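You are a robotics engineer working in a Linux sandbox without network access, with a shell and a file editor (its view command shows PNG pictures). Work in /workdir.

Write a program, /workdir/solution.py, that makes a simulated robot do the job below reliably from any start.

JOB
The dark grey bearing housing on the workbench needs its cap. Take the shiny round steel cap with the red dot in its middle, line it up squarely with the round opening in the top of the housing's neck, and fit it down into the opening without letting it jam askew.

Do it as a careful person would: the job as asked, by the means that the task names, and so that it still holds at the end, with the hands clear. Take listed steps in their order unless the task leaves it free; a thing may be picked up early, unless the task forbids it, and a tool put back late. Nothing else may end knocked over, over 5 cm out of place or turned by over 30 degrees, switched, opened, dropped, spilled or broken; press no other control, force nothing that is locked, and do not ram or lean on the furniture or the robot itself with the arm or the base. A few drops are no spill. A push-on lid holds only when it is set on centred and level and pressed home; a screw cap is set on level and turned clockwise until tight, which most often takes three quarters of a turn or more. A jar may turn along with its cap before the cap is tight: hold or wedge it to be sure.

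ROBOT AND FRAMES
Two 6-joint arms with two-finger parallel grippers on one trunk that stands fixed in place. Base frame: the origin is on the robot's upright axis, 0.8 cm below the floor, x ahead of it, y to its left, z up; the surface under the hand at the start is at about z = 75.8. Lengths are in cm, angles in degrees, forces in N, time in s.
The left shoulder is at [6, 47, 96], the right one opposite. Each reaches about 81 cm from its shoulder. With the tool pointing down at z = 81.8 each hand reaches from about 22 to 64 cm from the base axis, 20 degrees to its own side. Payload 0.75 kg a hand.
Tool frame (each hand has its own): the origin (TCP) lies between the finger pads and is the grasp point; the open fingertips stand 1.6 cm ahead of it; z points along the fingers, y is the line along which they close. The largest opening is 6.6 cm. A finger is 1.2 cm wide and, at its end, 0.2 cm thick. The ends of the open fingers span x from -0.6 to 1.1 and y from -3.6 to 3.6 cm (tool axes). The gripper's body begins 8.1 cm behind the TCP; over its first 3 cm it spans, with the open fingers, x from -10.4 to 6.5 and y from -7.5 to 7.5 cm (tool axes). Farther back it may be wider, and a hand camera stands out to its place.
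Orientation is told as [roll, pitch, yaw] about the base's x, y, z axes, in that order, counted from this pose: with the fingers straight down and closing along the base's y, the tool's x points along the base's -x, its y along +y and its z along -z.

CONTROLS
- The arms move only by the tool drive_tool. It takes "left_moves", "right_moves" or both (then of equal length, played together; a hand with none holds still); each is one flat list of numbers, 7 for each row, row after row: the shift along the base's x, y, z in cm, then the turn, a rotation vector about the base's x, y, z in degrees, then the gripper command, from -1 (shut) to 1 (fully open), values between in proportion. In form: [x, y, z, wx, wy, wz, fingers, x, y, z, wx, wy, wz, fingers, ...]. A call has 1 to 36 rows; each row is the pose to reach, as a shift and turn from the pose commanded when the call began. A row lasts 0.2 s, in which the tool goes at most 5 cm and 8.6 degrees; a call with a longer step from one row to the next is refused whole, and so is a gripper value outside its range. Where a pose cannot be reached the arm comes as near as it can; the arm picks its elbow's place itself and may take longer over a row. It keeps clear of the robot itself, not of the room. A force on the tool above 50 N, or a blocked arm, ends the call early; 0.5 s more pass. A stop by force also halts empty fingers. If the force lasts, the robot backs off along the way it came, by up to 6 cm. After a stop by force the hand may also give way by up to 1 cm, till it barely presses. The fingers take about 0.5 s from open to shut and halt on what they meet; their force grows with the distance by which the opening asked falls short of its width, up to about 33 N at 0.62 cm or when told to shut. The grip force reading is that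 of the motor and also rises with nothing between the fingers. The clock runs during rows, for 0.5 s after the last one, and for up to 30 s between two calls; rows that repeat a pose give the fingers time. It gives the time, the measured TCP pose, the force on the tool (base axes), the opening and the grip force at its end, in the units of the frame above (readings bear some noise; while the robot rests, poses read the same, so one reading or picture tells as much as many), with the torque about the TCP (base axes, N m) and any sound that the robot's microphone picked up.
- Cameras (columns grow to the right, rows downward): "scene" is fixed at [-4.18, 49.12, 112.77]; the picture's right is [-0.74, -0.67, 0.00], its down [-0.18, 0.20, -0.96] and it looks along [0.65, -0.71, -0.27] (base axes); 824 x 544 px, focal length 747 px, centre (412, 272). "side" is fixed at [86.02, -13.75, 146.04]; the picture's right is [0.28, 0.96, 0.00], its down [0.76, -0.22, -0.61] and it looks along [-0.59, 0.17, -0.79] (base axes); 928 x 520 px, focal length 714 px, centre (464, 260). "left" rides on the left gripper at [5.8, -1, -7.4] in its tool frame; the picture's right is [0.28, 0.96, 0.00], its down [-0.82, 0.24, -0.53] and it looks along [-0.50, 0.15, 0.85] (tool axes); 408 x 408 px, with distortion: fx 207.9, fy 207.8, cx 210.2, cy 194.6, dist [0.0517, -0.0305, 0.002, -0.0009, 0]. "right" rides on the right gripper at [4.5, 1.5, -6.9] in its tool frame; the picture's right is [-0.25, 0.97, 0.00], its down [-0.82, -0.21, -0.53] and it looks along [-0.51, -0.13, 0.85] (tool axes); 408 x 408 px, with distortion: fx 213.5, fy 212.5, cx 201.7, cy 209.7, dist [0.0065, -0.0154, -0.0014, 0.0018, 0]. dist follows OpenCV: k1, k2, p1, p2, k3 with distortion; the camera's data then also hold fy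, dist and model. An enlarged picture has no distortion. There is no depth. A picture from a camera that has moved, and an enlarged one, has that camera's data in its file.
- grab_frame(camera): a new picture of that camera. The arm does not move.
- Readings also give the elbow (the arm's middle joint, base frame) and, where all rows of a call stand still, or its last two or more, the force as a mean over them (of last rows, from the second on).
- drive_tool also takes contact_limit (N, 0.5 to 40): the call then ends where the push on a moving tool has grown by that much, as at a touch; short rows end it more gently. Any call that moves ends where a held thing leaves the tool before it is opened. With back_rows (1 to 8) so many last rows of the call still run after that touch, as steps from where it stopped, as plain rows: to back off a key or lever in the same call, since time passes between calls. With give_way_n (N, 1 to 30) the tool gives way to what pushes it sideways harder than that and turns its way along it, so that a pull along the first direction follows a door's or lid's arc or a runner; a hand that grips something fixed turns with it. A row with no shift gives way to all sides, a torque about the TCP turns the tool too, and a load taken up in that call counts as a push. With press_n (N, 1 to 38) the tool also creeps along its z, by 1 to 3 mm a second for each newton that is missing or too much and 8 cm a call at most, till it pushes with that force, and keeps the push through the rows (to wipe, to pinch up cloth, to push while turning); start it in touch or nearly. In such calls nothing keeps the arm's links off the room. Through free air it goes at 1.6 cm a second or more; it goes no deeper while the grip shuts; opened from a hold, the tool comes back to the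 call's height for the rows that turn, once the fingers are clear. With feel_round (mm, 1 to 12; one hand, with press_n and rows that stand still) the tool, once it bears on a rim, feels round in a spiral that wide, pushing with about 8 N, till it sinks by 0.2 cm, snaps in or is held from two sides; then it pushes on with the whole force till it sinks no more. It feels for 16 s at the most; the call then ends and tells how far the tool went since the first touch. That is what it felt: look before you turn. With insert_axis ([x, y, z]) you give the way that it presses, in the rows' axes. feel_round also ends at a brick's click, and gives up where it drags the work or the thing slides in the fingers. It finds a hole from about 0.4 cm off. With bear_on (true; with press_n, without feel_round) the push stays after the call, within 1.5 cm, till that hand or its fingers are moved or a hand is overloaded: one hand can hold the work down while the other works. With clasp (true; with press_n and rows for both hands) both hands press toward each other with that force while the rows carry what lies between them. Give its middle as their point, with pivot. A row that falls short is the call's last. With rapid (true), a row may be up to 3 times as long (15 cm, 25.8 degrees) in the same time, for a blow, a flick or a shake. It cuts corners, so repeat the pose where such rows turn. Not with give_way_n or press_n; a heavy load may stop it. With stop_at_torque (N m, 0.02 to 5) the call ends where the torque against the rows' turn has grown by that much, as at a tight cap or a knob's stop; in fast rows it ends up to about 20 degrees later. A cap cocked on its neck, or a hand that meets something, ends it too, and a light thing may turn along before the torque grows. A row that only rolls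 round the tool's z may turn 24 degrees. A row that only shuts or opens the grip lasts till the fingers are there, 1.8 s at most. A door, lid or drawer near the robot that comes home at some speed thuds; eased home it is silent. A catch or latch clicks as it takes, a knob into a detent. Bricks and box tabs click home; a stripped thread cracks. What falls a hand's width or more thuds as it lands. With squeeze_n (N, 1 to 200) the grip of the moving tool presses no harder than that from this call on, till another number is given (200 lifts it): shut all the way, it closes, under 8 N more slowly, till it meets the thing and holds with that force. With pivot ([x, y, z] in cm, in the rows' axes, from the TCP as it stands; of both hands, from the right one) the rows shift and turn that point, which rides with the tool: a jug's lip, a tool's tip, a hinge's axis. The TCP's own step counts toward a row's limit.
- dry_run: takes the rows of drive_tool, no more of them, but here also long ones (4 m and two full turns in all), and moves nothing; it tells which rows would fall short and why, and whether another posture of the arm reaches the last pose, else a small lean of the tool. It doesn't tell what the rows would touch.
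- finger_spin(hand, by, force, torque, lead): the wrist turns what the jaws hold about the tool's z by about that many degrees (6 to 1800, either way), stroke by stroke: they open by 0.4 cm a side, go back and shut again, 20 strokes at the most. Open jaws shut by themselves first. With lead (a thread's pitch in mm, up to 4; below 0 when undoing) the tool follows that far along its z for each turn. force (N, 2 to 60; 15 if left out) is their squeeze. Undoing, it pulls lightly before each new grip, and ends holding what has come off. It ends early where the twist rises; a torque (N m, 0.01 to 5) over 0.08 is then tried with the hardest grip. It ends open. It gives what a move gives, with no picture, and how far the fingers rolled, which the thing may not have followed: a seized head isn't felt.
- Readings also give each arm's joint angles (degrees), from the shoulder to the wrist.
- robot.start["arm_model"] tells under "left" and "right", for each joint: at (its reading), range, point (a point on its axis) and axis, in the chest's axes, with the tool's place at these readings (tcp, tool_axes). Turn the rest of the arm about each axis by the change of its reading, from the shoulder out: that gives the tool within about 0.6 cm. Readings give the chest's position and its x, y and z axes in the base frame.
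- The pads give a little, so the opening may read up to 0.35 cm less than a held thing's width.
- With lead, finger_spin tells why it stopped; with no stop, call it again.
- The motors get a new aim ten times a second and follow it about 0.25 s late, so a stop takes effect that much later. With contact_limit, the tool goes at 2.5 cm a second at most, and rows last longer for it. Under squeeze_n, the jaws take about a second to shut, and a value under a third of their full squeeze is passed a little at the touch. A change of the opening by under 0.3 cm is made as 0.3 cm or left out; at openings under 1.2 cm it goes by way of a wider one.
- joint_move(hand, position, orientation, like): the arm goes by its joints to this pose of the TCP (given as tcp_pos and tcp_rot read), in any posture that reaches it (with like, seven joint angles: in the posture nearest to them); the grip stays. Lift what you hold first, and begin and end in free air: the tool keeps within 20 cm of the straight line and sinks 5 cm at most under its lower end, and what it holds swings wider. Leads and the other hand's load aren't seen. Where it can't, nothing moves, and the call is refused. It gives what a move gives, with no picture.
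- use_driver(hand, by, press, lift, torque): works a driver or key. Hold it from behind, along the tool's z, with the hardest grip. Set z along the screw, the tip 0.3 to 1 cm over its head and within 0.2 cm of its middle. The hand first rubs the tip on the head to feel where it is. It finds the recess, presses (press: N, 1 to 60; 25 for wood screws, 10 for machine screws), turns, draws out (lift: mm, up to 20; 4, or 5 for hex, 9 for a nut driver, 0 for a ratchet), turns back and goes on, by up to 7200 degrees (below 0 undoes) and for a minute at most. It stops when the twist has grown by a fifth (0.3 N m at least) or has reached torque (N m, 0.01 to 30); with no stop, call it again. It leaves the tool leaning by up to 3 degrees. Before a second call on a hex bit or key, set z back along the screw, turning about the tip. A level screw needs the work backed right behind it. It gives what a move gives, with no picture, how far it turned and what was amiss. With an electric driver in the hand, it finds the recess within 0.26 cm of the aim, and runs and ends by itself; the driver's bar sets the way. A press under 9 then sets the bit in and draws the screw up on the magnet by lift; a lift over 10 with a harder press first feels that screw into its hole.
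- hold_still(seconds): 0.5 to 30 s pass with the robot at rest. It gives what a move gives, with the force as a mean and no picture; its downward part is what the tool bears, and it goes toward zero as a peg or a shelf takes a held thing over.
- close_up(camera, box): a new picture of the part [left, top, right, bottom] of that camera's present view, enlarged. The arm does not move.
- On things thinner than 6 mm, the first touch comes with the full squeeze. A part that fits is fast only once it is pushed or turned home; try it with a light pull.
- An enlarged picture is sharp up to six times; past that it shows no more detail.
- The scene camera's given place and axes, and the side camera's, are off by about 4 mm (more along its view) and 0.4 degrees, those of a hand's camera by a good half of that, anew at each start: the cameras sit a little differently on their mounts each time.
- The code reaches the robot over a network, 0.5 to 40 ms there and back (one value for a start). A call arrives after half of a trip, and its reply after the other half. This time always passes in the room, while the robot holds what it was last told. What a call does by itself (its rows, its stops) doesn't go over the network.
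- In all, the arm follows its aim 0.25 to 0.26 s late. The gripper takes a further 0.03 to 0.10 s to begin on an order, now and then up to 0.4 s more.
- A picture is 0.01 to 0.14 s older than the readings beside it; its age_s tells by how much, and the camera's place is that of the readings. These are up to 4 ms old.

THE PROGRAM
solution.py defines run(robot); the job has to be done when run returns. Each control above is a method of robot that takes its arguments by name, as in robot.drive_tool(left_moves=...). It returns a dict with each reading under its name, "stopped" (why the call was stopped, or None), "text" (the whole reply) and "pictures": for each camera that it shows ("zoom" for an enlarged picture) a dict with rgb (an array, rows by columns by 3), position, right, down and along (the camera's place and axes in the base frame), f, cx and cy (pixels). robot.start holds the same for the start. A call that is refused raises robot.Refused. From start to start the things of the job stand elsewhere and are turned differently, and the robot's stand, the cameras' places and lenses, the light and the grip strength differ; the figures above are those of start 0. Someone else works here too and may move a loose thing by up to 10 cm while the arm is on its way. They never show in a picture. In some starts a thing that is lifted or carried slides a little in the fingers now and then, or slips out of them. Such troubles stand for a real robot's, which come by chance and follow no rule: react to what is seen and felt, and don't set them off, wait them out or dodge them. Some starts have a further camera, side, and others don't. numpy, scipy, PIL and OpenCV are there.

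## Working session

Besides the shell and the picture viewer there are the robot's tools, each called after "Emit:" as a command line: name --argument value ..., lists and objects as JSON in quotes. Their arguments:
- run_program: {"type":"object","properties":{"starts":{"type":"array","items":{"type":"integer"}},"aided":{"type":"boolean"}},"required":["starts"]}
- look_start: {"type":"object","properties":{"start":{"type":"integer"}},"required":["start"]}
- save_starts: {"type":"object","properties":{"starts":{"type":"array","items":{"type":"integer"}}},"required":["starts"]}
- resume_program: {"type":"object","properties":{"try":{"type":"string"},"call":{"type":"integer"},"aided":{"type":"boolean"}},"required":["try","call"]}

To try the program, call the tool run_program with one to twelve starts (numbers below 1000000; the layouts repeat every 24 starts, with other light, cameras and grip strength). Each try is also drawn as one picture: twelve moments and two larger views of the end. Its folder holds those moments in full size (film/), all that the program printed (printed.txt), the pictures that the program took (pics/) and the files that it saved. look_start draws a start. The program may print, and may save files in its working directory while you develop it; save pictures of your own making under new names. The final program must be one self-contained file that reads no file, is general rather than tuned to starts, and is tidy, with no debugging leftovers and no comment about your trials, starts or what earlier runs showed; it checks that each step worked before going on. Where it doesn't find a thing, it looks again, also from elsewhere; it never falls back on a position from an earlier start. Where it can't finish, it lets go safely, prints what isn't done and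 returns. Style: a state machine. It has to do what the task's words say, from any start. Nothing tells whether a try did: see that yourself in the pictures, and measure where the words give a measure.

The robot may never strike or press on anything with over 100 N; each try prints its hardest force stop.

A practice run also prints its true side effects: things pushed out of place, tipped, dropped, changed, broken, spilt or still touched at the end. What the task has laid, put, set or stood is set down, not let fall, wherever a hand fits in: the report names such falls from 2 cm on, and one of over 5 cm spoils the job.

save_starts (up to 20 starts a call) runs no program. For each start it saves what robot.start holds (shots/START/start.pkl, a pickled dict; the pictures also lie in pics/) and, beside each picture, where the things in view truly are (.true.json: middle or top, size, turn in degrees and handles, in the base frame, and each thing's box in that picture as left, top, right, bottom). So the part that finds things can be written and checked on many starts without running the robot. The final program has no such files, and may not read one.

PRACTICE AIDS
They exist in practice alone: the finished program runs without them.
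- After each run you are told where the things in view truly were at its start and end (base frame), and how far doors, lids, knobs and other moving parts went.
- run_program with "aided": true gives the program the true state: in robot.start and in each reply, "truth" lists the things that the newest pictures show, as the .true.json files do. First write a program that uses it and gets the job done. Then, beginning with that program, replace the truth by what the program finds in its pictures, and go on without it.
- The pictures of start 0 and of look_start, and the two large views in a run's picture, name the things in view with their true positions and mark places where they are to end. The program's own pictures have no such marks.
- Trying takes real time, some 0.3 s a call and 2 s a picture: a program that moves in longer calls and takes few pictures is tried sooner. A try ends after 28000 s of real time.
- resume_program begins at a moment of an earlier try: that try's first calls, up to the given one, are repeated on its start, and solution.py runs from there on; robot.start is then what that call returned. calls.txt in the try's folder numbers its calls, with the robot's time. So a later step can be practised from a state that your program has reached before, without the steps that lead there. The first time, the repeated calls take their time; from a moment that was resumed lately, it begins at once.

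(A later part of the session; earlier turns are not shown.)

```bash
cd /workdir && cat src/f_job.py
```

```text
# ---------------------------------------------------------------- planning

GRIP_DEPTH = 0.6        # fingertips below the cap's top: its lower half stays free to enter the bore
APPROACH_WIDTH = 6.0
EASY_LEAN = 18          # beyond this lean of the tool, the other hand first brings the cap nearer
HARD_LEAN = 27          # beyond this one, the cap is first brought nearer by either hand
LEANS = np.arange(0, 46, 3)
SPARE_REACH = 2.5       # what should be left of the arm's stretch
ENOUGH_ROOM = 1.5
LEAST_REACH = 0.9
ROBOT_FRONT = 17.5      # the hand stays ahead of this x, clear of the robot's own frame
MOST_TILT = 4.0         # degrees between the axes of cap and bore that still count as square


class BenchMap:
    """How far each spot near a point of the bench is from anything that isn't bare wood."""

    def __init__(self, view, hidden, cap, level):
        self.sheet = sheet = Sheet(np.append(cap.top[:2], level), UP, 36.0, 0.25)
        pixels = view.project(sheet.points)
        seen = view.shows(pixels) & (view.depth(sheet.points) > 1) & ~hidden(sheet.points)
        warmth = cv2.GaussianBlur(sample(view.warmth, pixels), (0, 0), 1.0)
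        light = sample(view.smooth(1.0), pixels).mean(-1)
        off_cap = flat_distance(sheet.points, cap.top)
        round_cap = seen & (off_cap > 3.5) & (off_cap < 9.0)
        wood, lit = np.median(warmth[round_cap]), np.median(light[round_cap])
        steel = np.median(sample(view.warmth, view.project(cap.top + spokes_round(cap.axis, 24)[None])))
        bare = (warmth > min(steel + 0.3 * (wood - steel), wood - 0.05)) & (warmth < wood + 0.16)
        bare &= np.abs(light - lit) < 0.55
        bare |= view.behind([cap_body(cap, 0.5)])(sheet.points)
        taken = ndimage.binary_opening(seen & ~bare, np.ones((3, 3)))
        self.to_things = ndimage.distance_transform_edt(~taken) * sheet.cell
        self.surely_free = ndimage.distance_transform_edt(seen & ~taken) * sheet.cell
        trace("map", wood, steel, image=np.hstack([sample(view.rgb, pixels), sample(view.rgb, pixels) * (seen & ~taken)[..., None]]))

    def room_at(self, points):
        cells = (points - self.sheet.points[0, 0]) @ np.array(across(UP)).T / self.sheet.cell
        return sample(np.float32(self.to_things), cells[None]).min()


def cap_body(cap, margin):
    rim = (CAP.radius + margin) * spokes_round(cap.axis, 24)
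    return np.concatenate([cap.top + rim + margin * cap.axis, cap.top + rim - CAP.height * cap.axis])


def hand_outline(width):
    """Points on the outside of the gripper and its camera, from between the fingertips, in tool axes."""
    levels = ((0.15, (-0.5, 0.5), 0.2), (-1.5, (-1.0, 0.9), 0.9), (-3.0, (-1.6, 1.2), 1.6), (-6.0, (-2.5, 3.0), 2.8))
    fingers = [(x, side * (width / 2 + y), z) for z, xs, thick in levels
               for x in xs for y in (0, thick) for side in (-1, 1)]
    body = [(x, y, -9.7) for x in np.linspace(-10.7, 6.2, 8) for y in np.linspace(-7.5, 7.5, 7)]
    return np.array(fingers + body + [(5.5, y, -8.0) for y in (-2.5, 0.0, 2.5)])


def least_lean(arm, tip):
    """The smallest lean at which the arm reaches the point with ease, or infinity."""
    return next((lean for lean in LEANS if arm.spare_reach(tip, arm.facing(tip, lean)) >= SPARE_REACH), np.inf)


def choose_grasp(arm, cap, housing, needed, bench):
    """Cost, lean and twist of the best grasp clear of the housing and other things; the cost is infinite if none is."""
    outline = hand_outline(APPROACH_WIDTH)
    tip = cap.top - GRIP_DEPTH * cap.axis
    wanted = np.clip(EASY_LEAN, needed, needed + 9)     # leaves reach to spare, should the cap turn in the fingers
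    options = []
    for lean, twist in itertools.product(range(-30, 46, 3), range(-90, 91, 15)):
        rotation = turn(swing(UP, cap.axis)) @ arm.facing(tip, lean, twist)
        points = tip + outline @ rotation.T
        spare = arm.spare_reach(tip, rotation)
        clear = HOUSING.clearance(housing, points)
        lowest_of_body = points[outline[:, 2] < -5, 2].min() - (housing.top[2] - HOUSING.height)
        if spare < 1.0 or clear < -0.2 or lowest_of_body < 1.5:
            continue
        room = bench.room_at(points[outline[:, 2] > -2]) if bench else np.inf
        eye = tip + rotation @ (arm.camera.mount_place - arm.fingers.tip)
        unseen = HOUSING.blocks(housing, cap.top + spokes_round(cap.axis, 12), eye, grow=0.3).mean()
        cost = abs(lean - wanted) + 2 * max(0, needed - lean) + 0.12 * abs(twist) + 10 * max(0, SPARE_REACH - spare)
        cost += 40 * max(0, 1.2 - clear) + 8 * max(0, 0.8 - room) + 15 * max(0, ROBOT_FRONT - points[:, 0].min())
        options.append((cost + 150 * unseen, lean, twist))
    return min(options, default=(np.inf, 0, 0))


def room_for(arm, housing, tip, rotation):
    """The least of what the pose leaves in reach, to the housing and to the robot's frame, up to ENOUGH_ROOM."""
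    points = tip + hand_outline(APPROACH_WIDTH) @ rotation.T
    clear = min(HOUSING.clearance(housing, points), points[:, 0].min() - ROBOT_FRONT)
    return min(arm.spare_reach(tip, rotation), clear + 0.5, ENOUGH_ROOM)


def choose_vantage(arm, housing):
    """A pose in reach from which the hand's camera looks down the bore."""
    options = []
    for lean, twist, slant in itertools.product(range(-12, 37, 6), range(-90, 91, 30), (0, 6, 12)):
        rotation = arm.facing(housing.top, lean, twist)
        along = rotation @ arm.camera.mount_axes[2]
        sight = turn(np.radians(slant) * unit(swing(-UP, along))) @ -UP
        tip = housing.top - 13.0 * sight - rotation @ (arm.camera.mount_place - arm.fingers.tip)
        cost = slant + 0.08 * abs(twist) + 0.2 * abs(lean) + 3 * max(0, degrees_between(sight, along) - 24)
        options.append((cost + 30 * max(0, 1.5 - arm.spare_reach(tip, rotation)), tip, rotation))
    return min(options, key=lambda option: option[0])[1:]


def leaning_cap(housing, low_side, tilt):
    """The pose of a cap that stands on its edge on the bore's floor, tilted (degrees) down toward low_side."""
    sine, cosine = np.sin(np.radians(tilt)), np.cos(np.radians(tilt))
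    axis = cosine * housing.axis + sine * low_side
    middle = housing.top + (CAP.radius * sine + CAP.height / 2 * cosine - HOUSING.BORE_DEPTH) * housing.axis
    return Pose(middle + CAP.height / 2 * axis, axis)


def choose_straddle(arm, tip, direction):
    """The most upright tool rotation in reach at which the fingers close along this level direction."""
    closing = arm.facing(tip, 0)[:, 1]
    twist = swing(closing, direction if closing @ direction > 0 else -direction)
    rotations = [arm.facing(tip, lean) @ turn(-twist) for lean in LEANS]
    return next((rotation for rotation in rotations if arm.spare_reach(tip, rotation) > 1.2), rotations[-1])


# ---------------------------------------------------------------- the job

class Job:
    """The state machine. Each state does a step, checks it and returns the next state."""

    MOST_STEPS = 120
    MOST_PUSHES = 4

    def __init__(self, robot):
        self.robot = robot
        self.arms = [Arm(robot, side) for side in ("left", "right")]
        self.fixed = [Camera(robot, name) for name in ("side", "scene") if name in robot.start["pictures"]]
        self.arm = self.arms[0]     # the arm at work
        self.cap = None             # last seen poses, base frame
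        self.housing = None
        self.face = CAP             # the side of the cap that its pose is told by
        self.angles = None          # lean and twist of the chosen grasp
        self.more_lean = 0          # asked of the next grasp, after one that fell short of the bore
        self.held = None            # the cap's pose from the fingertips, in tool axes, while it is held
        self.relay = False          # whether the arm at work only takes the cap to a better place
        self.spot = None            # where the cap's top will be when it is set down
        self.pushes = 0             # how often a leaning or standing cap has been pushed
        self.problem = "the cap is not in the housing"

    def run(self):
        state = self.survey
        for _ in range(self.MOST_STEPS):
            print("state:", state.__name__)
            trace("STATE", state.__name__)
            state = self.attempt(state)
            if state is None:
                break
        self.withdraw()
        print(f"NOT DONE: {self.problem}." if self.problem else "Done: the cap lies level at the bottom of the bore.")

    def attempt(self, state):
        try:
            return state()
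        except (Blocked, self.robot.Refused) as reason:
            print("interrupted:", reason)
            trace("INTERRUPTED", reason)
            return self.recover

    def withdraw(self):
        """Set down what is still held and take both hands clear."""
        if self.held is not None:
            self.attempt(self.set_down)
        self.attempt(self.let_go)
        self.attempt(self.park_both)

    # ---- states

    def survey(self):
        """Find the housing and the cap."""
        housing = self.find(HOUSING)
        if housing is None:
            return self.give_up("the housing was not found")
        self.housing = housing
        self.face, self.cap = CAP, self.find(CAP, roam=False)
        return self.plan if self.cap else self.inspect

    def plan(self):
        """Choose the hand that takes the cap, and whether it can take it all the way."""
        if self.is_in_housing(self.cap):
            return self.inspect
        if self.is_on_edge(self.cap):
            return self.topple
        at_bore = [least_lean(arm, self.housing.top + 2 * UP) for arm in self.arms]
        at_cap = [self.effort_to_grasp(arm) for arm in self.arms]
        both = np.maximum(at_bore, at_cap)
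        fitter = self.arms.index(self.nearest_arm(self.housing.top))
        trace("plan", at_bore, at_cap)
        if not np.isfinite([min(at_bore), min(at_cap)]).all():
            return self.give_up("the fingers cannot get at the cap or at the housing")
        bearable = max(EASY_LEAN, at_bore[fitter] + 9, min(at_cap[1 - fitter], HARD_LEAN))
        self.relay = self.face is UNDERSIDE or both.min() > bearable
        self.arm = self.arms[np.argmin(at_cap if self.relay else both)]
        self.park(self.other_arm())
        return self.choose_spot if self.relay else self.approach

    def choose_spot(self):
        """Look for bare bench that both hands reach."""
        arm, other = self.arm, self.other_arm()
        viewpoint = self.housing.top + [-6.0, (self.cap.top[1] - self.housing.top[1]) / 2, 14.0]
        viewpoint += 6 * unit((arm.chain.shoulder - viewpoint) * [1, 1, 0])
        self.travel(arm, viewpoint, arm.facing(viewpoint, 0))
        self.see_loose_cap(doubt=4.0)
        bench = self.map_bench()
        spots = bench.sheet.points + CAP.height * UP
        stretch = np.maximum(flat_distance(spots, other.chain.shoulder), flat_distance(spots, arm.chain.shoulder) - 1)
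        cramped = (7 - bench.surely_free, 15 - flat_distance(spots, self.housing.top), ROBOT_FRONT + 9 - spots[..., 0])
        cost = np.maximum(stretch, arm.chain.stretch - 5) + 2 * np.maximum(cramped, 0).sum(0)
        cost += 0.1 * flat_distance(spots, self.cap.top)
        cost[bench.surely_free < 3.5] = np.inf
        if not np.isfinite(cost.min()):
            return self.give_up("no free place was found to put the cap down")
        self.spot = spots[np.unravel_index(np.argmin(cost), cost.shape)]
        trace("spot", self.spot, cost.min())
        return self.approach

    def approach(self):
        """Go over the cap and choose how to take it."""
        arm = self.arm
        arm.grip = 2 * APPROACH_WIDTH / WIDEST - 1
        lean = min(least_lean(arm, self.cap.top), LEANS[-1])
        self.travel(arm, np.append(self.cap.top[:2], self.safe_height()), arm.facing(self.cap.top, lean))
        self.housing = self.recheck(HOUSING, self.housing) or self.find(HOUSING, roam=False) or self.housing
        if not self.see_loose_cap(doubt=2.5):
            return self.look_for_cap
        bench = self.map_bench()
        goal = self.spot if self.relay else self.housing.top + 2 * UP
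        needed = min(least_lean(arm, goal) + self.more_lean, LEANS[-1])
        needed = needed if self.face is CAP else LEANS[-1]
        cost, *self.angles = choose_grasp(arm, self.cap, self.housing, needed, bench if self.lies_flat(self.cap) else None)
        trace("grasp", arm.side, self.angles, arm.fingers.tip, arm.fingers.support)
        if np.isinf(cost):
            return self.plan
        for height in (3.0, 0.6):
            arm.move(*self.pose_over_cap(height), pace=1.2)
            if not self.see_loose_cap(doubt=1.2):
                return self.look_for_cap
            if arm.fingers.support < 0.7:
                arm.see_fingers(arm.camera.picture())
        arm.settle(*self.pose_over_cap(0.5), sideways=0.3, vertical=0.4, tilt=2.0, tries=4)
        return self.grasp

    def grasp(self):
        """Bring the fingertips down beside the cap's upper half, shut them and see how it sits between them."""
        arm = self.arm
        for _ in range(4):
            for _ in range(4):
                if arm.settle(*self.pose_over_cap(-GRIP_DEPTH), sideways=0.15, vertical=0.1, tilt=1.5, tries=8):
                    break
                if not self.see_loose_cap(doubt=0.8):
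                    return self.look_for_cap
            if self.spot is None or (self.lies_flat(self.cap) and not self.relay):
                self.spot = self.cap.top
            self.held = self.cap.moved(arm.rotation.T, arm.tip, np.zeros(3))
            arm.open_to(0.0)
            if not self.see_held_cap():
                return self.look_for_cap
            trace("DEPTH", self.grip_depth(), self.held.polar(np.zeros(3)))
            if self.grip_depth() > GRIP_DEPTH - 0.15 and (self.relay or self.hold_is_fit(margin=0.1)):
                return self.stand_up if self.face is UNDERSIDE else self.set_down if self.relay else self.carry
            self.held = None
            arm.open_to(APPROACH_WIDTH)
            if not self.see_loose_cap(doubt=0.8):
                break
        return self.look_for_cap

    def set_down(self):
        """Put the cap on the bench, as level as the reach allows, for the other hand or for a better grip."""
        arm = self.arm
        poses = [self.pose_to_hold(Pose(self.spot, -arm.facing(self.spot, lean)[:, 2]), twist)
                 for lean in LEANS for twist in self.twists(90)]
        put = self.put_down(*max(poses, key=lambda pose: room_for(arm, self.housing, *pose)))
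        self.cap = Pose(self.cap.top, UP)
        return self.plan if put and self.see_loose_cap(doubt=2.5) else self.look_for_cap

    def stand_up(self):
        """The held cap is upside down: stand it on its edge, to be pushed over from there."""
        arm = self.arm
        middle, lean = self.spot + (CAP.radius - CAP.height) * UP, degrees_between(self.held.axis, -UP)
        twist = max(self.twists(135), key=lambda t: room_for(arm, self.housing, middle, arm.facing(middle, lean - 87, t)))
< truncated lines 283-350 >
..."""Lower the cap in small steps, centring it before each, until the fingertips are at the rim."""
        arm = self.arm
        bears = False
        for _ in range(25):
            if not self.see_cap_and_bore(doubt=0.8):
                return self.recover
            off_axis, gap = self.housing.polar(self.cap.top - CAP.height * self.cap.axis)
            tilt = degrees_between(self.cap.axis, self.housing.axis)
            entered = gap + CAP.radius * np.sin(np.radians(tilt)) < -0.12
            trace("INS", "off", off_axis, "gap", gap, "tilt", tilt, "depth", self.grip_depth(), bears)
            if tilt > MOST_TILT:
                return self.line_up
            if entered:
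                if bears or gap < self.grip_depth() - CAP.height + 0.2:
                    return self.release
            elif bears or (gap < -0.05 and off_axis > 0.1):
                return self.line_up
            elif gap >= -0.05:
                tip, rotation = self.pose_in_bore(0.0)
                hover = tip + np.clip(gap, 0.25, 0.5) * arm.arc()
                if not arm.settle(hover, rotation, sideways=0.065, vertical=0.3, tilt=1.5, tries=10):
                    continue
            bears = not arm.sink()
        return self.recover

    def release(self):
        """Open the fingers, so that the cap slides on down the bore."""
        self.let_go()
        return self.plan if self.see_loose_cap(doubt=1.0) else self.inspect

    def inspect(self):
        """Look down the bore to see how the cap lies in it."""
        self.arm = arm = self.nearest_arm(self.housing.top)
        self.park(self.other_arm())
        self.travel(arm, *choose_vantage(arm, self.housing))
        if not self.see_housing():
            return self.search_bench if self.recheck(HOUSING, self.housing) else self.survey
        self.cap = self.see_cap_in_bore()
        if self.cap is None:
            return self.search_bench
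        height = self.housing.polar(self.cap.top)[1]
        trace("RESULT", height, degrees_between(self.cap.axis, UP))
        if height < CAP.height - HOUSING.BORE_DEPTH + 0.4 and degrees_between(self.cap.axis, UP) < 16.0:
            self.problem = None
            return None
        return self.press_flat

    def press_flat(self):
        """The cap leans in the bore: one finger presses its high side down, the other braces the housing."""
        if self.pushes == self.MOST_PUSHES:
            return self.give_up("the cap is askew in the bore")
        self.pushes += 1
        arm = self.arm
        high_side = -unit(self.cap.axis * [1, 1, 0])
        rotation = choose_straddle(arm, self.housing.top + 3.0 * high_side, high_side)
        arm.grip = 1.0
        for radius, height in ((2.7, 3.0), (2.7, 0.5), (2.7, -2.0), (3.0, -2.5)):
            tip = self.housing.top + radius * high_side + height * UP
            arm.move(tip, rotation, pace=0.8)
            arm.settle(tip, rotation, sideways=0.2, vertical=0.2, tilt=2.5, tries=5)
            if height > 0 and not self.see_housing():
                return self.look_for_cap
            trace("PUSH", (arm.tip - self.housing.top) @ np.array([high_side, np.cross(UP, high_side), UP]).T, truth_now(self.robot, arm))
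        for width in (4.2, 3.7, 3.3):
            arm.grip_to(width)
            arm.press_down(self.housing.top[2] - 3.2)
            trace("PUSH", (arm.tip - self.housing.top) @ np.array([high_side, np.cross(UP, high_side), UP]).T, arm.width, truth_now(self.robot, arm))
        arm.move(arm.tip + 1.0 * UP, arm.rotation, pace=0.8)
        arm.grip_to(APPROACH_WIDTH)
        return self.inspect

    def search_bench(self):
        """Look for the cap from other places, and lying any way up."""
        self.park_both()
        for camera in self.viewpoints(roam=True):
            view, sheet = camera.picture(), self.over_bench(CAP.height)
            score = CAP.likeness(view, sheet, view.behind(camera.in_front())) + camera.change(view, sheet)
            places = sheet.peaks(score * (sheet.points[..., 0] > ROBOT_FRONT), 3)
            for face, cap in filter(None, map(camera.measure_tumbled, places)):
                highest = 4.0 if face is CAP else -2.0      # the neck can look like a plain disc
                if not self.is_in_housing(cap) and -HOUSING.height - 1.0 < self.housing.polar(cap.top)[1] < highest:
                    self.face, self.cap = face, cap
                    return self.plan
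        return self.give_up("the cap is seen neither in the bore nor on the bench")

    def look_for_cap(self):
        """The cap is not where it was, or has left the fingers."""
        self.let_go()
        return self.survey

    def look_for_housing(self):
        """The housing is not under the held cap."""
        housing = self.find(HOUSING)
        if housing is None:
            return self.give_up("the housing was not found again")
        self.housing = housing
        return self.carry

    def recover(self):
        """Back away upward and take stock."""
        self.arm.move(self.arm.tip + 2.5 * UP, self.arm.rotation, pace=1.0)
        if self.held is None or not self.see_held_cap():
            return self.look_for_cap
        return self.set_down if self.relay else self.carry

    def give_up(self, problem):
        self.problem = problem

    # ---- moving

    def other_arm(self):
        return self.arms[1 - self.arms.index(self.arm)]

    def nearest_arm(self, point):
        return min(self.arms, key=lambda arm: flat_distance(arm.chain.shoulder, point))

    def effort_to_grasp(self, arm):
        """The lean that this arm needs at the cap, raised by whatever is in its way."""
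        lean = min(least_lean(arm, self.cap.top), LEANS[-1])
        return lean + choose_grasp(arm, self.cap, self.housing, lean, None)[0]

    def safe_height(self):
        return (self.housing.top[2] if self.housing else BENCH_ABOUT + HOUSING.height + 1.0) + 3.5

    def travel(self, arm, tip, rotation):
        arm.rise_to(self.safe_height())
        arm.move(tip, rotation)

    def park(self, arm):
        tip = arm.chain.shoulder * [1, 0.62, 1] + [24.0, 0.0, 4.0]
        if np.linalg.norm(arm.tip - tip) > 3.0:
            self.travel(arm, tip, arm.facing(tip, 0))

    def park_both(self):
        self.park(self.arm)
        self.park(self.other_arm())

    def let_go(self):
        if self.held is not None:
            self.held = None
            self.arm.open_to(2 * CAP.radius + 1.0)
        self.arm.rise_to(self.safe_height())

    def put_down(self, tip, rotation):
        """Lower the held cap through this pose until it bears, and let go; False if it was lost on the way."""
        arm = self.arm
        low = flat_distance(np.linspace(arm.tip, tip, 20), self.housing.top).min() > 13.0
        low &= arm.tip[2] < self.housing.top[2] and degrees_between(arm.rotation[:, 0], rotation[:, 0]) < 25.0
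        height = tip[2] + 3.0 if low else self.safe_height()
        arm.rise_to(height)
        arm.move(np.append(tip[:2], height), rotation)
        arm.move(tip + 0.9 * UP, rotation, pace=1.2)
        if not self.see_held_cap():
            return False
        arm.press_down(tip[2] - 1.5)
        self.cap = self.held.moved(arm.rotation, np.zeros(3), arm.tip)
        trace("SET", self.cap, arm.tip - tip, np.degrees(arm.joints_read), truth_now(self.robot, arm))
        self.let_go()
        return True

    def twists(self, most):
        """The hand's twists, beginning with the one that it took the cap with."""
        return sorted(range(-most, most + 1, 15), key=lambda twist: abs(twist - self.angles[1]))

    def pose_over_cap(self, height):
        """Fingertip position and tool rotation of the chosen grasp, at this height over the cap's top."""
        rotation = turn(swing(UP, self.cap.axis)) @ self.arm.facing(self.cap.top, *self.angles)
        corner = TIP_HALF_WIDTH * abs(rotation[:, 0] @ self.cap.axis)
        return self.cap.top + (height + corner) * self.cap.axis, rotation

    def pose_to_hold(self, cap, twist=0):
        """Fingertip position and tool rotation that give the held cap this pose."""
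        rotation = self.arm.facing(cap.top, 0, twist)
        rotation = turn(swing(rotation @ self.held.axis, cap.axis)) @ rotation
        return cap.top - rotation @ self.held.top, rotation

    def pose_in_bore(self, height):
        """The same, for the cap's underside at this height over the rim, on the bore's axis."""
        return self.pose_to_hold(Pose(self.housing.top + (height + CAP.height) * self.housing.axis, self.housing.axis))

    # ---- seeing

    def recheck(self, part, pose):
        return next(filter(None, (camera.measure(part, pose) for camera in self.fixed)), None)

    def over_bench(self, height):
        bench = self.housing.top[2] - HOUSING.height if self.housing else BENCH_ABOUT
        return Sheet(np.array([45.0, 0.0, bench + height]), UP, 42.0, 0.25)

    def search(self, camera, part):
        """Look over the bench with one camera and examine the likeliest places; for the cap, the neck too."""
        view, sheet = camera.picture(), self.over_bench(part.height)
        places = sheet.peaks(part.likeness(view, sheet, view.behind(camera.in_front())), 3)
        if part is CAP:
            places.append(self.housing.top + CAP.height * UP)
        return next(filter(None, (camera.measure(part, Pose(top, UP)) for top in places)), None)

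    def viewpoints(self, roam):
        """The cameras as they stand, then the free hands' cameras from other places."""
        yield from self.fixed
        yield self.arm.camera
        yield self.other_arm().camera
        if not roam:
            return
        self.park_both()
        yield from self.fixed
        for arm in self.arms:
            if arm is self.arm and self.held is not None:
                continue
            for x, y in ((24.0, 8.0), (38.0, 6.0), (44.0, 22.0)):
                tip = np.array([x, y * np.sign(arm.chain.shoulder[1]), self.safe_height() + 10.0])
                self.travel(arm, tip, arm.facing(tip, 0))
                yield arm.camera
            self.park(arm)

    def find(self, part, roam=True):
        return next(filter(None, (self.search(camera, part) for camera in self.viewpoints(roam))), None)

    def map_bench(self):
        view = self.arm.camera.picture()
        self.arm.see_fingers(view)
        level = self.cap.top[2] - CAP.height if self.lies_flat(self.cap) else self.housing.top[2] - HOUSING.height
        return BenchMap(view, view.behind(self.arm.camera.in_front()), self.cap, level)

    def lies_flat(self, cap):
        radius, height = self.housing.polar(cap.top)
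        return degrees_between(cap.axis, UP) < 9.0 and radius > 8.5 and height < -4.0

    @staticmethod
    def is_on_edge(cap):
        return degrees_between(cap.axis, UP) > 65.0

    def is_in_housing(self, cap):
        radius, height = self.housing.polar(CAP.middle(cap))
        return radius < 3.0 and height < -0.8

    def see_housing(self):
        """Measure the housing from the hand at work; False if it is no longer about where it was."""
        camera, housing = self.arm.camera, self.housing
        for radius, doubt in ((7.0, 2.5), (4.2, 0.6)):
            view = camera.close_up(housing.top, radius) or camera.picture()
            housing = HOUSING.locate(view, housing, view.behind(camera.in_front()), doubt)
            trace("near housing", radius, housing, view=view, items=[(HOUSING, housing)])
        if housing.support < HOUSING.least_support:
            return False
        self.housing = self.arm.level_by(housing)
        return True

    def see_loose_cap(self, doubt):
        """Measure the cap from the hand at work; False if it is no longer about where it was."""
        cap = self.arm.camera.measure(self.face, self.cap, doubt)
        if cap is not None:
            self.cap = self.arm.level_by(cap) if self.lies_flat(cap) else cap
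        return cap is not None

    def see_held_cap(self, view=None):
        """Measure how the cap sits in the fingers; False if they don't hold it."""
        arm = self.arm
        if not 1.6 * CAP.radius < arm.width < 2.2 * CAP.radius:
            return False
        view = view or arm.camera.close_up(arm.tip, 3.5)
        hidden = view.behind(arm.camera.in_front())
        cap = self.face.locate(view, self.held.moved(arm.rotation, np.zeros(3), arm.tip), hidden, 0.8)
        trace("held", cap, cap.moved(arm.rotation.T, arm.tip, np.zeros(3)), arm.width, view=view, items=[(self.face, cap)], hidden=hidden)
        if cap.support < CAP.least_support:
            return False
        self.cap, self.held = cap, cap.moved(arm.rotation.T, arm.tip, np.zeros(3))
        return True

    def see_cap_and_bore(self, doubt):
        """Measure the held cap and the housing in one picture."""
        camera = self.arm.camera
        view = camera.close_up(self.housing.top, HOUSING.radius + doubt)
        if view is None or not self.see_held_cap(view):
            return False
        hidden = view.behind(camera.in_front() + [cap_body(self.cap, 0.08)])
        housing = HOUSING.locate(view, self.housing, hidden, doubt)
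        trace("bore", housing, view=view, items=[(HOUSING, housing)], hidden=hidden)
        if housing.support < HOUSING.least_support:
            return False
        self.housing = housing
        return True

    def see_cap_in_bore(self):
        """The cap's pose if it is seen in the bore with its dot up, flat or leaning, else None."""
        camera, housing = self.arm.camera, self.housing
        view = camera.close_up(housing.top, 3.0) or camera.picture()
        fingers = view.behind(camera.in_front())

        def hidden(points):
            return fingers(points) | HOUSING.blocks(housing, points, view.eye)

        guesses = [leaning_cap(housing, side, tilt) for side in spokes_round(housing.axis, 16) for tilt in range(0, 81, 10)]
        cap = best_of(CAP.fit(view, guess, hidden, 0.2) for guess in guesses)
        trace("BORE", cap, truth_now(self.robot, self.arm), view=view, items=[(CAP, cap)], hidden=hidden)
        trace("SAVE", pickle.dump((view.rgb, view.eye, view.axes, view.focal, view.middle, housing.top, housing.axis), open("bore%d.pkl" % _n[0], "wb")))
        return cap if cap.support >= 0.75 * CAP.least_support else None     # part of it lies in the dark

    def grip_depth(self):
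        """How far below the held cap's top the lowest corner of a fingertip is."""
        corners = np.array([(x * TIP_HALF_WIDTH, y * CAP.radius, 0.0) for x in (-1, 1) for y in (-1, 1)])
        return -self.held.polar(corners)[1].min()

    def hold_is_fit(self, margin=0.0):
        """Whether enough of the cap stands out of the fingers to guide it in the bore."""
        return self.grip_depth() < CAP.height - 0.24 - margin and self.held.polar(np.zeros(3))[0] < 0.9 - 3 * margin


def run(robot):
    Job(robot).run()
```

```bash
cd /workdir && sed -n 278,355p src/f_job.py
```

```text
    def stand_up(self):
        """The held cap is upside down: stand it on its edge, to be pushed over from there."""
        arm = self.arm
        middle, lean = self.spot + (CAP.radius - CAP.height) * UP, degrees_between(self.held.axis, -UP)
        twist = max(self.twists(135), key=lambda t: room_for(arm, self.housing, middle, arm.facing(middle, lean - 87, t)))
        rotation = arm.facing(middle, lean - 87, twist)
        trace("TWIST", lean, twist, room_for(arm, self.housing, middle, rotation))
        if lean < LEANS[-1] - 4 or room_for(arm, self.housing, middle, rotation) < LEAST_REACH:
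            return self.set_down
        self.travel(arm, np.append(middle[:2], self.safe_height()), arm.facing(middle, 0, twist))
        return self.topple if self.put_down(middle - rotation @ CAP.middle(self.held), rotation) else self.look_for_cap

    def topple(self):
        """The cap stands on its edge: push it over so that its dot comes up, or else away from the housing."""
        if self.pushes == self.MOST_PUSHES:
            return self.give_up("the cap could not be laid flat")
        self.pushes += 1
        self.arm = arm = self.nearest_arm(self.cap.top)
        self.park(self.other_arm())
        beyond = self.cap.top + 3.0 * unit(self.cap.top - arm.chain.shoulder)
        rotation = choose_straddle(arm, beyond, np.cross(UP, self.cap.axis))
        arm.grip = 1.0
        self.travel(arm, np.append((self.cap.top + 5.0 * rotation[:, 0])[:2], self.safe_height()), rotation)
        found = arm.camera.measure_tumbled(CAP.middle(self.cap))
        if found is None:
            return self.look_for_cap
        self.face, self.cap = found
        if not self.is_on_edge(self.cap):
            return self.plan
        middle, push = CAP.middle(self.cap), unit(self.cap.axis * [1, 1, 0]) * (-1 if self.face is CAP else 1)
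        if HOUSING.clearance(self.housing, middle + 2.5 * push) < 0.5:
            push = -push
        arm.grip_to(1.4)
        for ahead, height in ((-2.6, 3.5), (-2.6, 1.2), (1.2, 1.2)):
            tip = middle + ahead * push + height * UP
            arm.move(tip, rotation, pace=0.8)
            arm.settle(tip, rotation, sideways=0.3, vertical=0.3, tilt=4.0, tries=3)
        arm.grip = 1.0
        return self.look_for_cap

    def change_grip(self):
        """Held like this, the cap doesn't reach the bore."""
        self.more_lean += 6
        return self.set_down

    def carry(self):
        """Take the cap over the bore, until the hand's camera shows both."""
        arm = self.arm
        tip, rotation = self.pose_to_hold(Pose(self.housing.top + (CAP.height + 3.0) * UP, UP))
        if arm.spare_reach(tip, rotation) < LEAST_REACH:
            return self.change_grip
        self.travel(arm, tip, rotation)
        if not self.see_held_cap():
            return self.look_for_cap
        if not self.see_cap_and_bore(doubt=3.0):
            return self.look_for_housing
        self.housing = arm.level_by(self.housing)
        return self.line_up

    def line_up(self):
        """Hold the cap square to the bore, a little above it."""
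        arm = self.arm
        tip, rotation = self.pose_in_bore(0.8)
        if arm.spare_reach(tip, rotation) < LEAST_REACH:
            return self.change_grip
        if not self.hold_is_fit():
            return self.set_down
        arm.rise_to(tip[2] + 0.3)
        arm.move(tip, rotation, pace=0.8)
        return self.insert

    def insert(self):
        """Lower the cap in small steps, centring it before each, until the fingertips are at the rim."""
        arm = self.arm
        bears = False
        for _ in range(25):
            if not self.see_cap_and_bore(doubt=0.8):
                return self.recover
```

```bash
cd /workdir && cat src/c_part.py src/d_fingers.py
```

```text
# ---------------------------------------------------------------- round parts

def nothing_hidden(points):
    return np.zeros(points.shape[:-1], bool)


class Sheet:
    """A square grid in a plane, onto which pictures are straightened."""

    def __init__(self, middle, axis, half, cell):
        steps = cell * np.arange(-round(half / cell), round(half / cell) + 1)
        first, second = across(axis)
        self.points = middle + steps[None, :, None] * first + steps[:, None, None] * second
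        self.middle, self.axis, self.cell = middle, axis, cell

    def _spokes(self, radius):
        steps = self.cell * np.arange(-int(radius / self.cell) - 2, int(radius / self.cell) + 3)
        return steps[None, :] + 1j * steps[:, None]

    def ring_mean(self, values, inner, outer):
        radius = np.abs(self._spokes(outer))
        ring = ((radius >= inner) & (radius <= outer)).astype(np.float32)
        return cv2.filter2D(values, -1, ring / ring.sum())

    def roundness(self, view, radii, height, hidden):
        """For each cell, how well the picture's edges follow circles round it (1 at best)."""
        points = self.points + height * self.axis
        pixels = view.project(points)
        image = sample(view.smooth(max(0.5, 0.5 * self.cell * view.pixels_per_cm(self.middle))), pixels)
        slope = (cv2.Sobel(image, -1, 1, 0) + 1j * cv2.Sobel(image, -1, 0, 1)) / 8
        grain = (slope ** 2).sum(-1) / ((np.abs(slope) ** 2).sum(-1) + 0.04 ** 2)
        grain = grain * (view.shows(pixels) & ~hidden(points))
        spokes = self._spokes(max(radii))
        ring = sum(np.exp(-((np.abs(spokes) - r) / self.cell) ** 2) / r for r in radii)
        pattern = np.exp(2j * np.angle(spokes)) * ring / ring.sum()
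        return sum(cv2.filter2D(np.float32(part(grain)), -1, np.float32(part(pattern))) for part in (np.real, np.imag))

    def peaks(self, score, count):
        is_peak = score == ndimage.maximum_filter(score, int(2.0 / self.cell) | 1)
        order = np.argsort(-score[is_peak])[:count]
        return list(self.points[is_peak][order])


class RoundPart:
    """A body of revolution. Heights count from its top."""

    CHAMFER = 0.1
    FACETS = 0.994      # mean radius of its many-sided outline over the radius of the corners
    circles = ()        # sharp edges: radius, height
    beads = ()          # outlines of a raised round bead: radius, height, signed half thickness
    rings = ()          # solid rings: inner radius, outer radius, foot, top
    marks = ()          # what a coarse search goes by: height, radii

    def likeness(self, view, sheet, hidden):
        """For each cell of the sheet, how much the picture looks as if the part's top were there."""
        return np.mean([sheet.roundness(view, radii, height, hidden) for height, radii in self.marks], axis=0)

    def blocks(self, pose, points, eye, grow=-0.02):
        """Which points the part hides from the eye."""
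        way = np.concatenate([np.arange(0.06, 1.0, 0.1), np.arange(1.0, 12.0, 0.3)])
        radius, height = pose.polar(points[..., None, :] + way[:, None] * unit(eye - points)[..., None, :])
        radius = radius / self.FACETS
        blocked = nothing_hidden(points)
        for inner, outer, foot, top in self.rings:
            wall = np.minimum(radius - inner, outer - radius) + grow
            face = np.minimum(height - foot, top - height) + grow
            blocked |= ((wall > 0) & (face > 0) & (wall + face > self.CHAMFER)).any(-1)
        return blocked

    def edges(self, pose, eye):
        """Points on the edges that the eye can see, and their tangents."""
        spoke = spokes_round(pose.axis, 71)
        tangent = np.cross(pose.axis, spoke)
        points = [pose.top + self.FACETS * r * spoke + h * pose.axis for r, h in self.circles]
        for r, h, half in self.beads:
            core = pose.top + self.FACETS * r * spoke + h * pose.axis
            outline = core + half * unit(np.cross(tangent, eye - core))
            points.append(outline - np.minimum(pose.polar(outline)[1], 0.0)[:, None] * pose.axis)
        tangents = np.tile(tangent, (len(points), 1))
        points = np.concatenate(points)
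        seen = ~self.blocks(pose, points, eye)
        return points[seen], tangents[seen]

    def _measure(self, view, pose, reach, hidden):
        points, tangents = self.edges(pose, view.eye)
        pixels, normals = outline_in(view, points, tangents)
        keep = view.shows(pixels) & ~hidden(points)
        if keep.sum() < 90:
            return None
        points, pixels, normals = points[keep], pixels[keep], normals[keep]
        return (points, pixels, normals) + nearest_edges(view, pixels, normals, reach)

    def fit(self, view, guess, hidden, first_reach):
        """Pull the edges onto the picture's, searching less far (cm) in each round."""
        pose = Pose(guess.top, guess.axis)
        for reach_cm in np.geomspace(first_reach, 0.045, 7):
            reach = max(2.0, reach_cm * view.pixels_per_cm(pose.top))
            found = self._measure(view, pose, reach, hidden)
            if found is None:
                return pose
            points, pixels, normals, offset, weight = found
            by_shift = edge_gradients(view, points, pixels, normals)
            hinges = np.array(across(pose.axis))
            design = np.hstack([by_shift, np.cross(points - pose.top, by_shift) @ hinges.T])
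            step = robust_step(design, offset, weight, reach / 2.5, np.array([0.5, 0.5, 0.5, 15, 15]), np.zeros(5))
            pose = Pose(pose.top + step[:3], turn(step[3:] @ hinges) @ pose.axis)
        slack = max(0.5, 0.022 * view.pixels_per_cm(pose.top))
        found = self._measure(view, pose, max(2.0, 2 * slack), hidden)
        if found is not None:
            offset, weight = found[3:]
            pose.support = float(np.mean(np.minimum(2 * weight, 1) * np.exp(-0.5 * (offset / slack) ** 2)))
        return pose

    def locate(self, view, guess, hidden, doubt):
        """The best fit within about doubt (cm) of the guess."""
        sight = guess.top - view.eye
        fits = [self.fit(view, guess, hidden, reach) for reach in (0.1, 0.3)]
        for nearer in min(0.12, doubt / np.linalg.norm(sight)) * np.linspace(-1, 1, 7):
            sheet = Sheet(guess.top - nearer * sight, guess.axis, self.radius + doubt, self.radius / 25)
            top = sheet.peaks(self.likeness(view, sheet, hidden), 1)[0]
            fits.append(self.fit(view, Pose(top, guess.axis), hidden, 0.08 * self.radius))
        best = best_of(fits)
        sight = best.top - view.eye
        for shift in (0.1 / self.radius * sight, 0.12 * view.axes[1]):
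            fits += [self.fit(view, Pose(best.top + s * shift, best.axis), hidden, 0.12) for s in (-1, 1)]
        return best_of(fits)


class Housing(RoundPart):
    name = "housing"
    radius = 5.0
    height = 7.2
    least_support = 0.36
    BORE_DEPTH = 5.6
    circles = ((2.1, -0.1), (2.2, 0.0), (2.6, 0.0), (2.7, -0.1), (2.7, -1.1), (2.1, -1.3), (4.2, -1.2),
               (4.3, -1.3), (4.3, -1.9), (4.9, -2.0), (5.0, -2.1), (6.8, -5.7))
    rings = ((2.1, 2.7, -1.2, 0.0), (2.1, 4.3, -2.0, -1.2), (2.1, 5.0, -5.65, -2.0), (-1.0, 6.8, -7.2, -5.65))
    marks = ((0.0, (2.1,)), (0.0, (2.7,)), (-1.2, (4.25,)), (-2.0, (5.0,)), (-5.6, (6.8,)))

    def clearance(self, pose, points):
        """How far the points keep off the housing, its lugs included."""
        radius, height = pose.polar(points)
        steps = ((2.7, 0.0), (6.0, -1.1), (8.4, -5.5))
        return min(np.maximum(radius - r, height - h).min() for r, h in steps)


class Disc(RoundPart):
    """The cap's body, which looks the same from both sides."""
    radius = 2.0
    height = 1.2
    circles = ((1.9, 0.0), (2.0, -0.1), (2.0, -1.1))
    rings = ((-1.0, 2.0, -1.2, 0.0),)
    marks = ((0.0, (1.9,)),)

    def fit(self, view, guess, hidden, first_reach):
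        """A fit counts for less if the colour in its middle is that of the other side."""
        pose = super().fit(view, guess, hidden, first_reach)
        rings = pose.top + np.array([0.2, 1.0])[:, None, None] * spokes_round(pose.axis, 16)
        dot, steel = np.median(sample(view.warmth, view.project(rings)), axis=1)
        pose.support *= np.interp(dot - steel, [0.01, 0.05], self.if_plain_or_red)
        return pose

    def middle(self, pose):
        return pose.top - self.height / 2 * pose.axis


class Underside(Disc):
    name = "underside"
    least_support = 0.6
    if_plain_or_red = (1.0, 0.5)


class Cap(Disc):
    name = "cap"
    least_support = 0.5
    if_plain_or_red = (0.65, 1.0)
    circles = ((0.4, 0.05),) + Disc.circles
    beads = ((1.63, 0.04, -0.085), (1.63, 0.04, 0.085))

    def likeness(self, view, sheet, hidden):
        warmth = sample(view.warmth, view.project(sheet.points))
        steel = sheet.ring_mean(warmth, 0.8, 1.4)
        uneven = np.sqrt(np.maximum(sheet.ring_mean(warmth ** 2, 0.8, 1.4) - steel ** 2, 0.0))
        dot = sheet.ring_mean(warmth, 0.0, 0.36) - steel - 2 * uneven
        return super().likeness(view, sheet, hidden) + 0.5 * dot / (np.abs(dot) + 0.1)


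HOUSING, CAP, UNDERSIDE = Housing(), Cap(), Underside()


# ---------------------------------------------------------------- fingers

TIP = np.array([0.3, 0.0, 1.6])     # between the fingertips, in the tool frame
TIP_HALF_WIDTH = 0.45
WIDEST = 6.6

# One finger, from the middle of its tip's inner edge; y points outward.
FINGER_EDGES = np.array([[[-1.877, 0.392, -4.04], [-0.448, -0.019, -0.027]],
                         [[-0.448, -0.019, -0.027], [0.449, -0.005, 0.023]],
                         [[0.512, 0.071, 0.147], [1.153, 1.530, -3.04]],
                         [[-0.096, 0.178, -1.657], [-0.929, 0.420, -4.04]]])
FINGER_HULL = np.array([[-0.5, -0.06, 0.05], [0.5, -0.06, 0.08], [0.56, 0.15, 0.2],
                        [-2.5, 0.5, -5.6], [1.6, 0.5, -5.6], [1.7, 2.7, -5.4], [-2.5, 2.7, -5.6]])


class Fingers:
    """Where the fingers truly are, as seen from the hand's camera, in the tool frame as read."""

    def __init__(self):
        self.tip = TIP.copy()
        self.support = 0.0

    @staticmethod
    def _both(shape, width):
        return [(shape + [0.0, width / 2, 0.0]) * [1, side, 1] for side in (-1, 1)]

    def calibrate(self, view, position, rotation, width):
        """Fit the fingers' outlines in a picture of the hand's camera; keep the best fit so far."""
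        ends = np.concatenate(self._both(FINGER_EDGES, width))
        share = np.linspace(0.08, 0.92, 18)[None, :, None]
        shape = (ends[:, :1] * (1 - share) + ends[:, 1:] * share).reshape(-1, 3) @ rotation.T + position
        tangents = np.repeat(unit(ends[:, 1] - ends[:, 0]), share.size, 0) @ rotation.T
        scale = view.pixels_per_cm(position + rotation @ TIP)
        for start in itertools.product((-0.5, 0.0, 0.5), (-0.5, 0.0, 0.5), (-0.8, 0.0, 0.8)):
            tip = TIP + start @ view.axes @ rotation
            for reach in np.maximum(2.0, scale * np.array([0.5, 0.5, 0.3, 0.3, 0.2, 0.12, 0.08, 0.05])):
                points = shape + rotation @ tip
                pixels, normals = outline_in(view, points, tangents)
                offset, weight = nearest_edges(view, pixels, normals, reach)
                weight = weight * view.shows(pixels)
                design = edge_gradients(view, points, pixels, normals) @ rotation
                tip = tip + robust_step(design, offset, weight, reach / 2.5, np.full(3, 3.0), TIP - tip)
            found = np.minimum(2 * weight, 1) * np.exp(-0.5 * (offset / 0.6) ** 2)
            support = min(half.mean() for half in np.split(found, 2))
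            if support > self.support and np.linalg.norm(tip - TIP) < 2.0:
                self.tip, self.support = tip, support

    def bodies(self, position, rotation, width):
        """The corners of both fingers in the base frame."""
        return [(hull + self.tip) @ rotation.T + position for hull in self._both(FINGER_HULL, width)]
```

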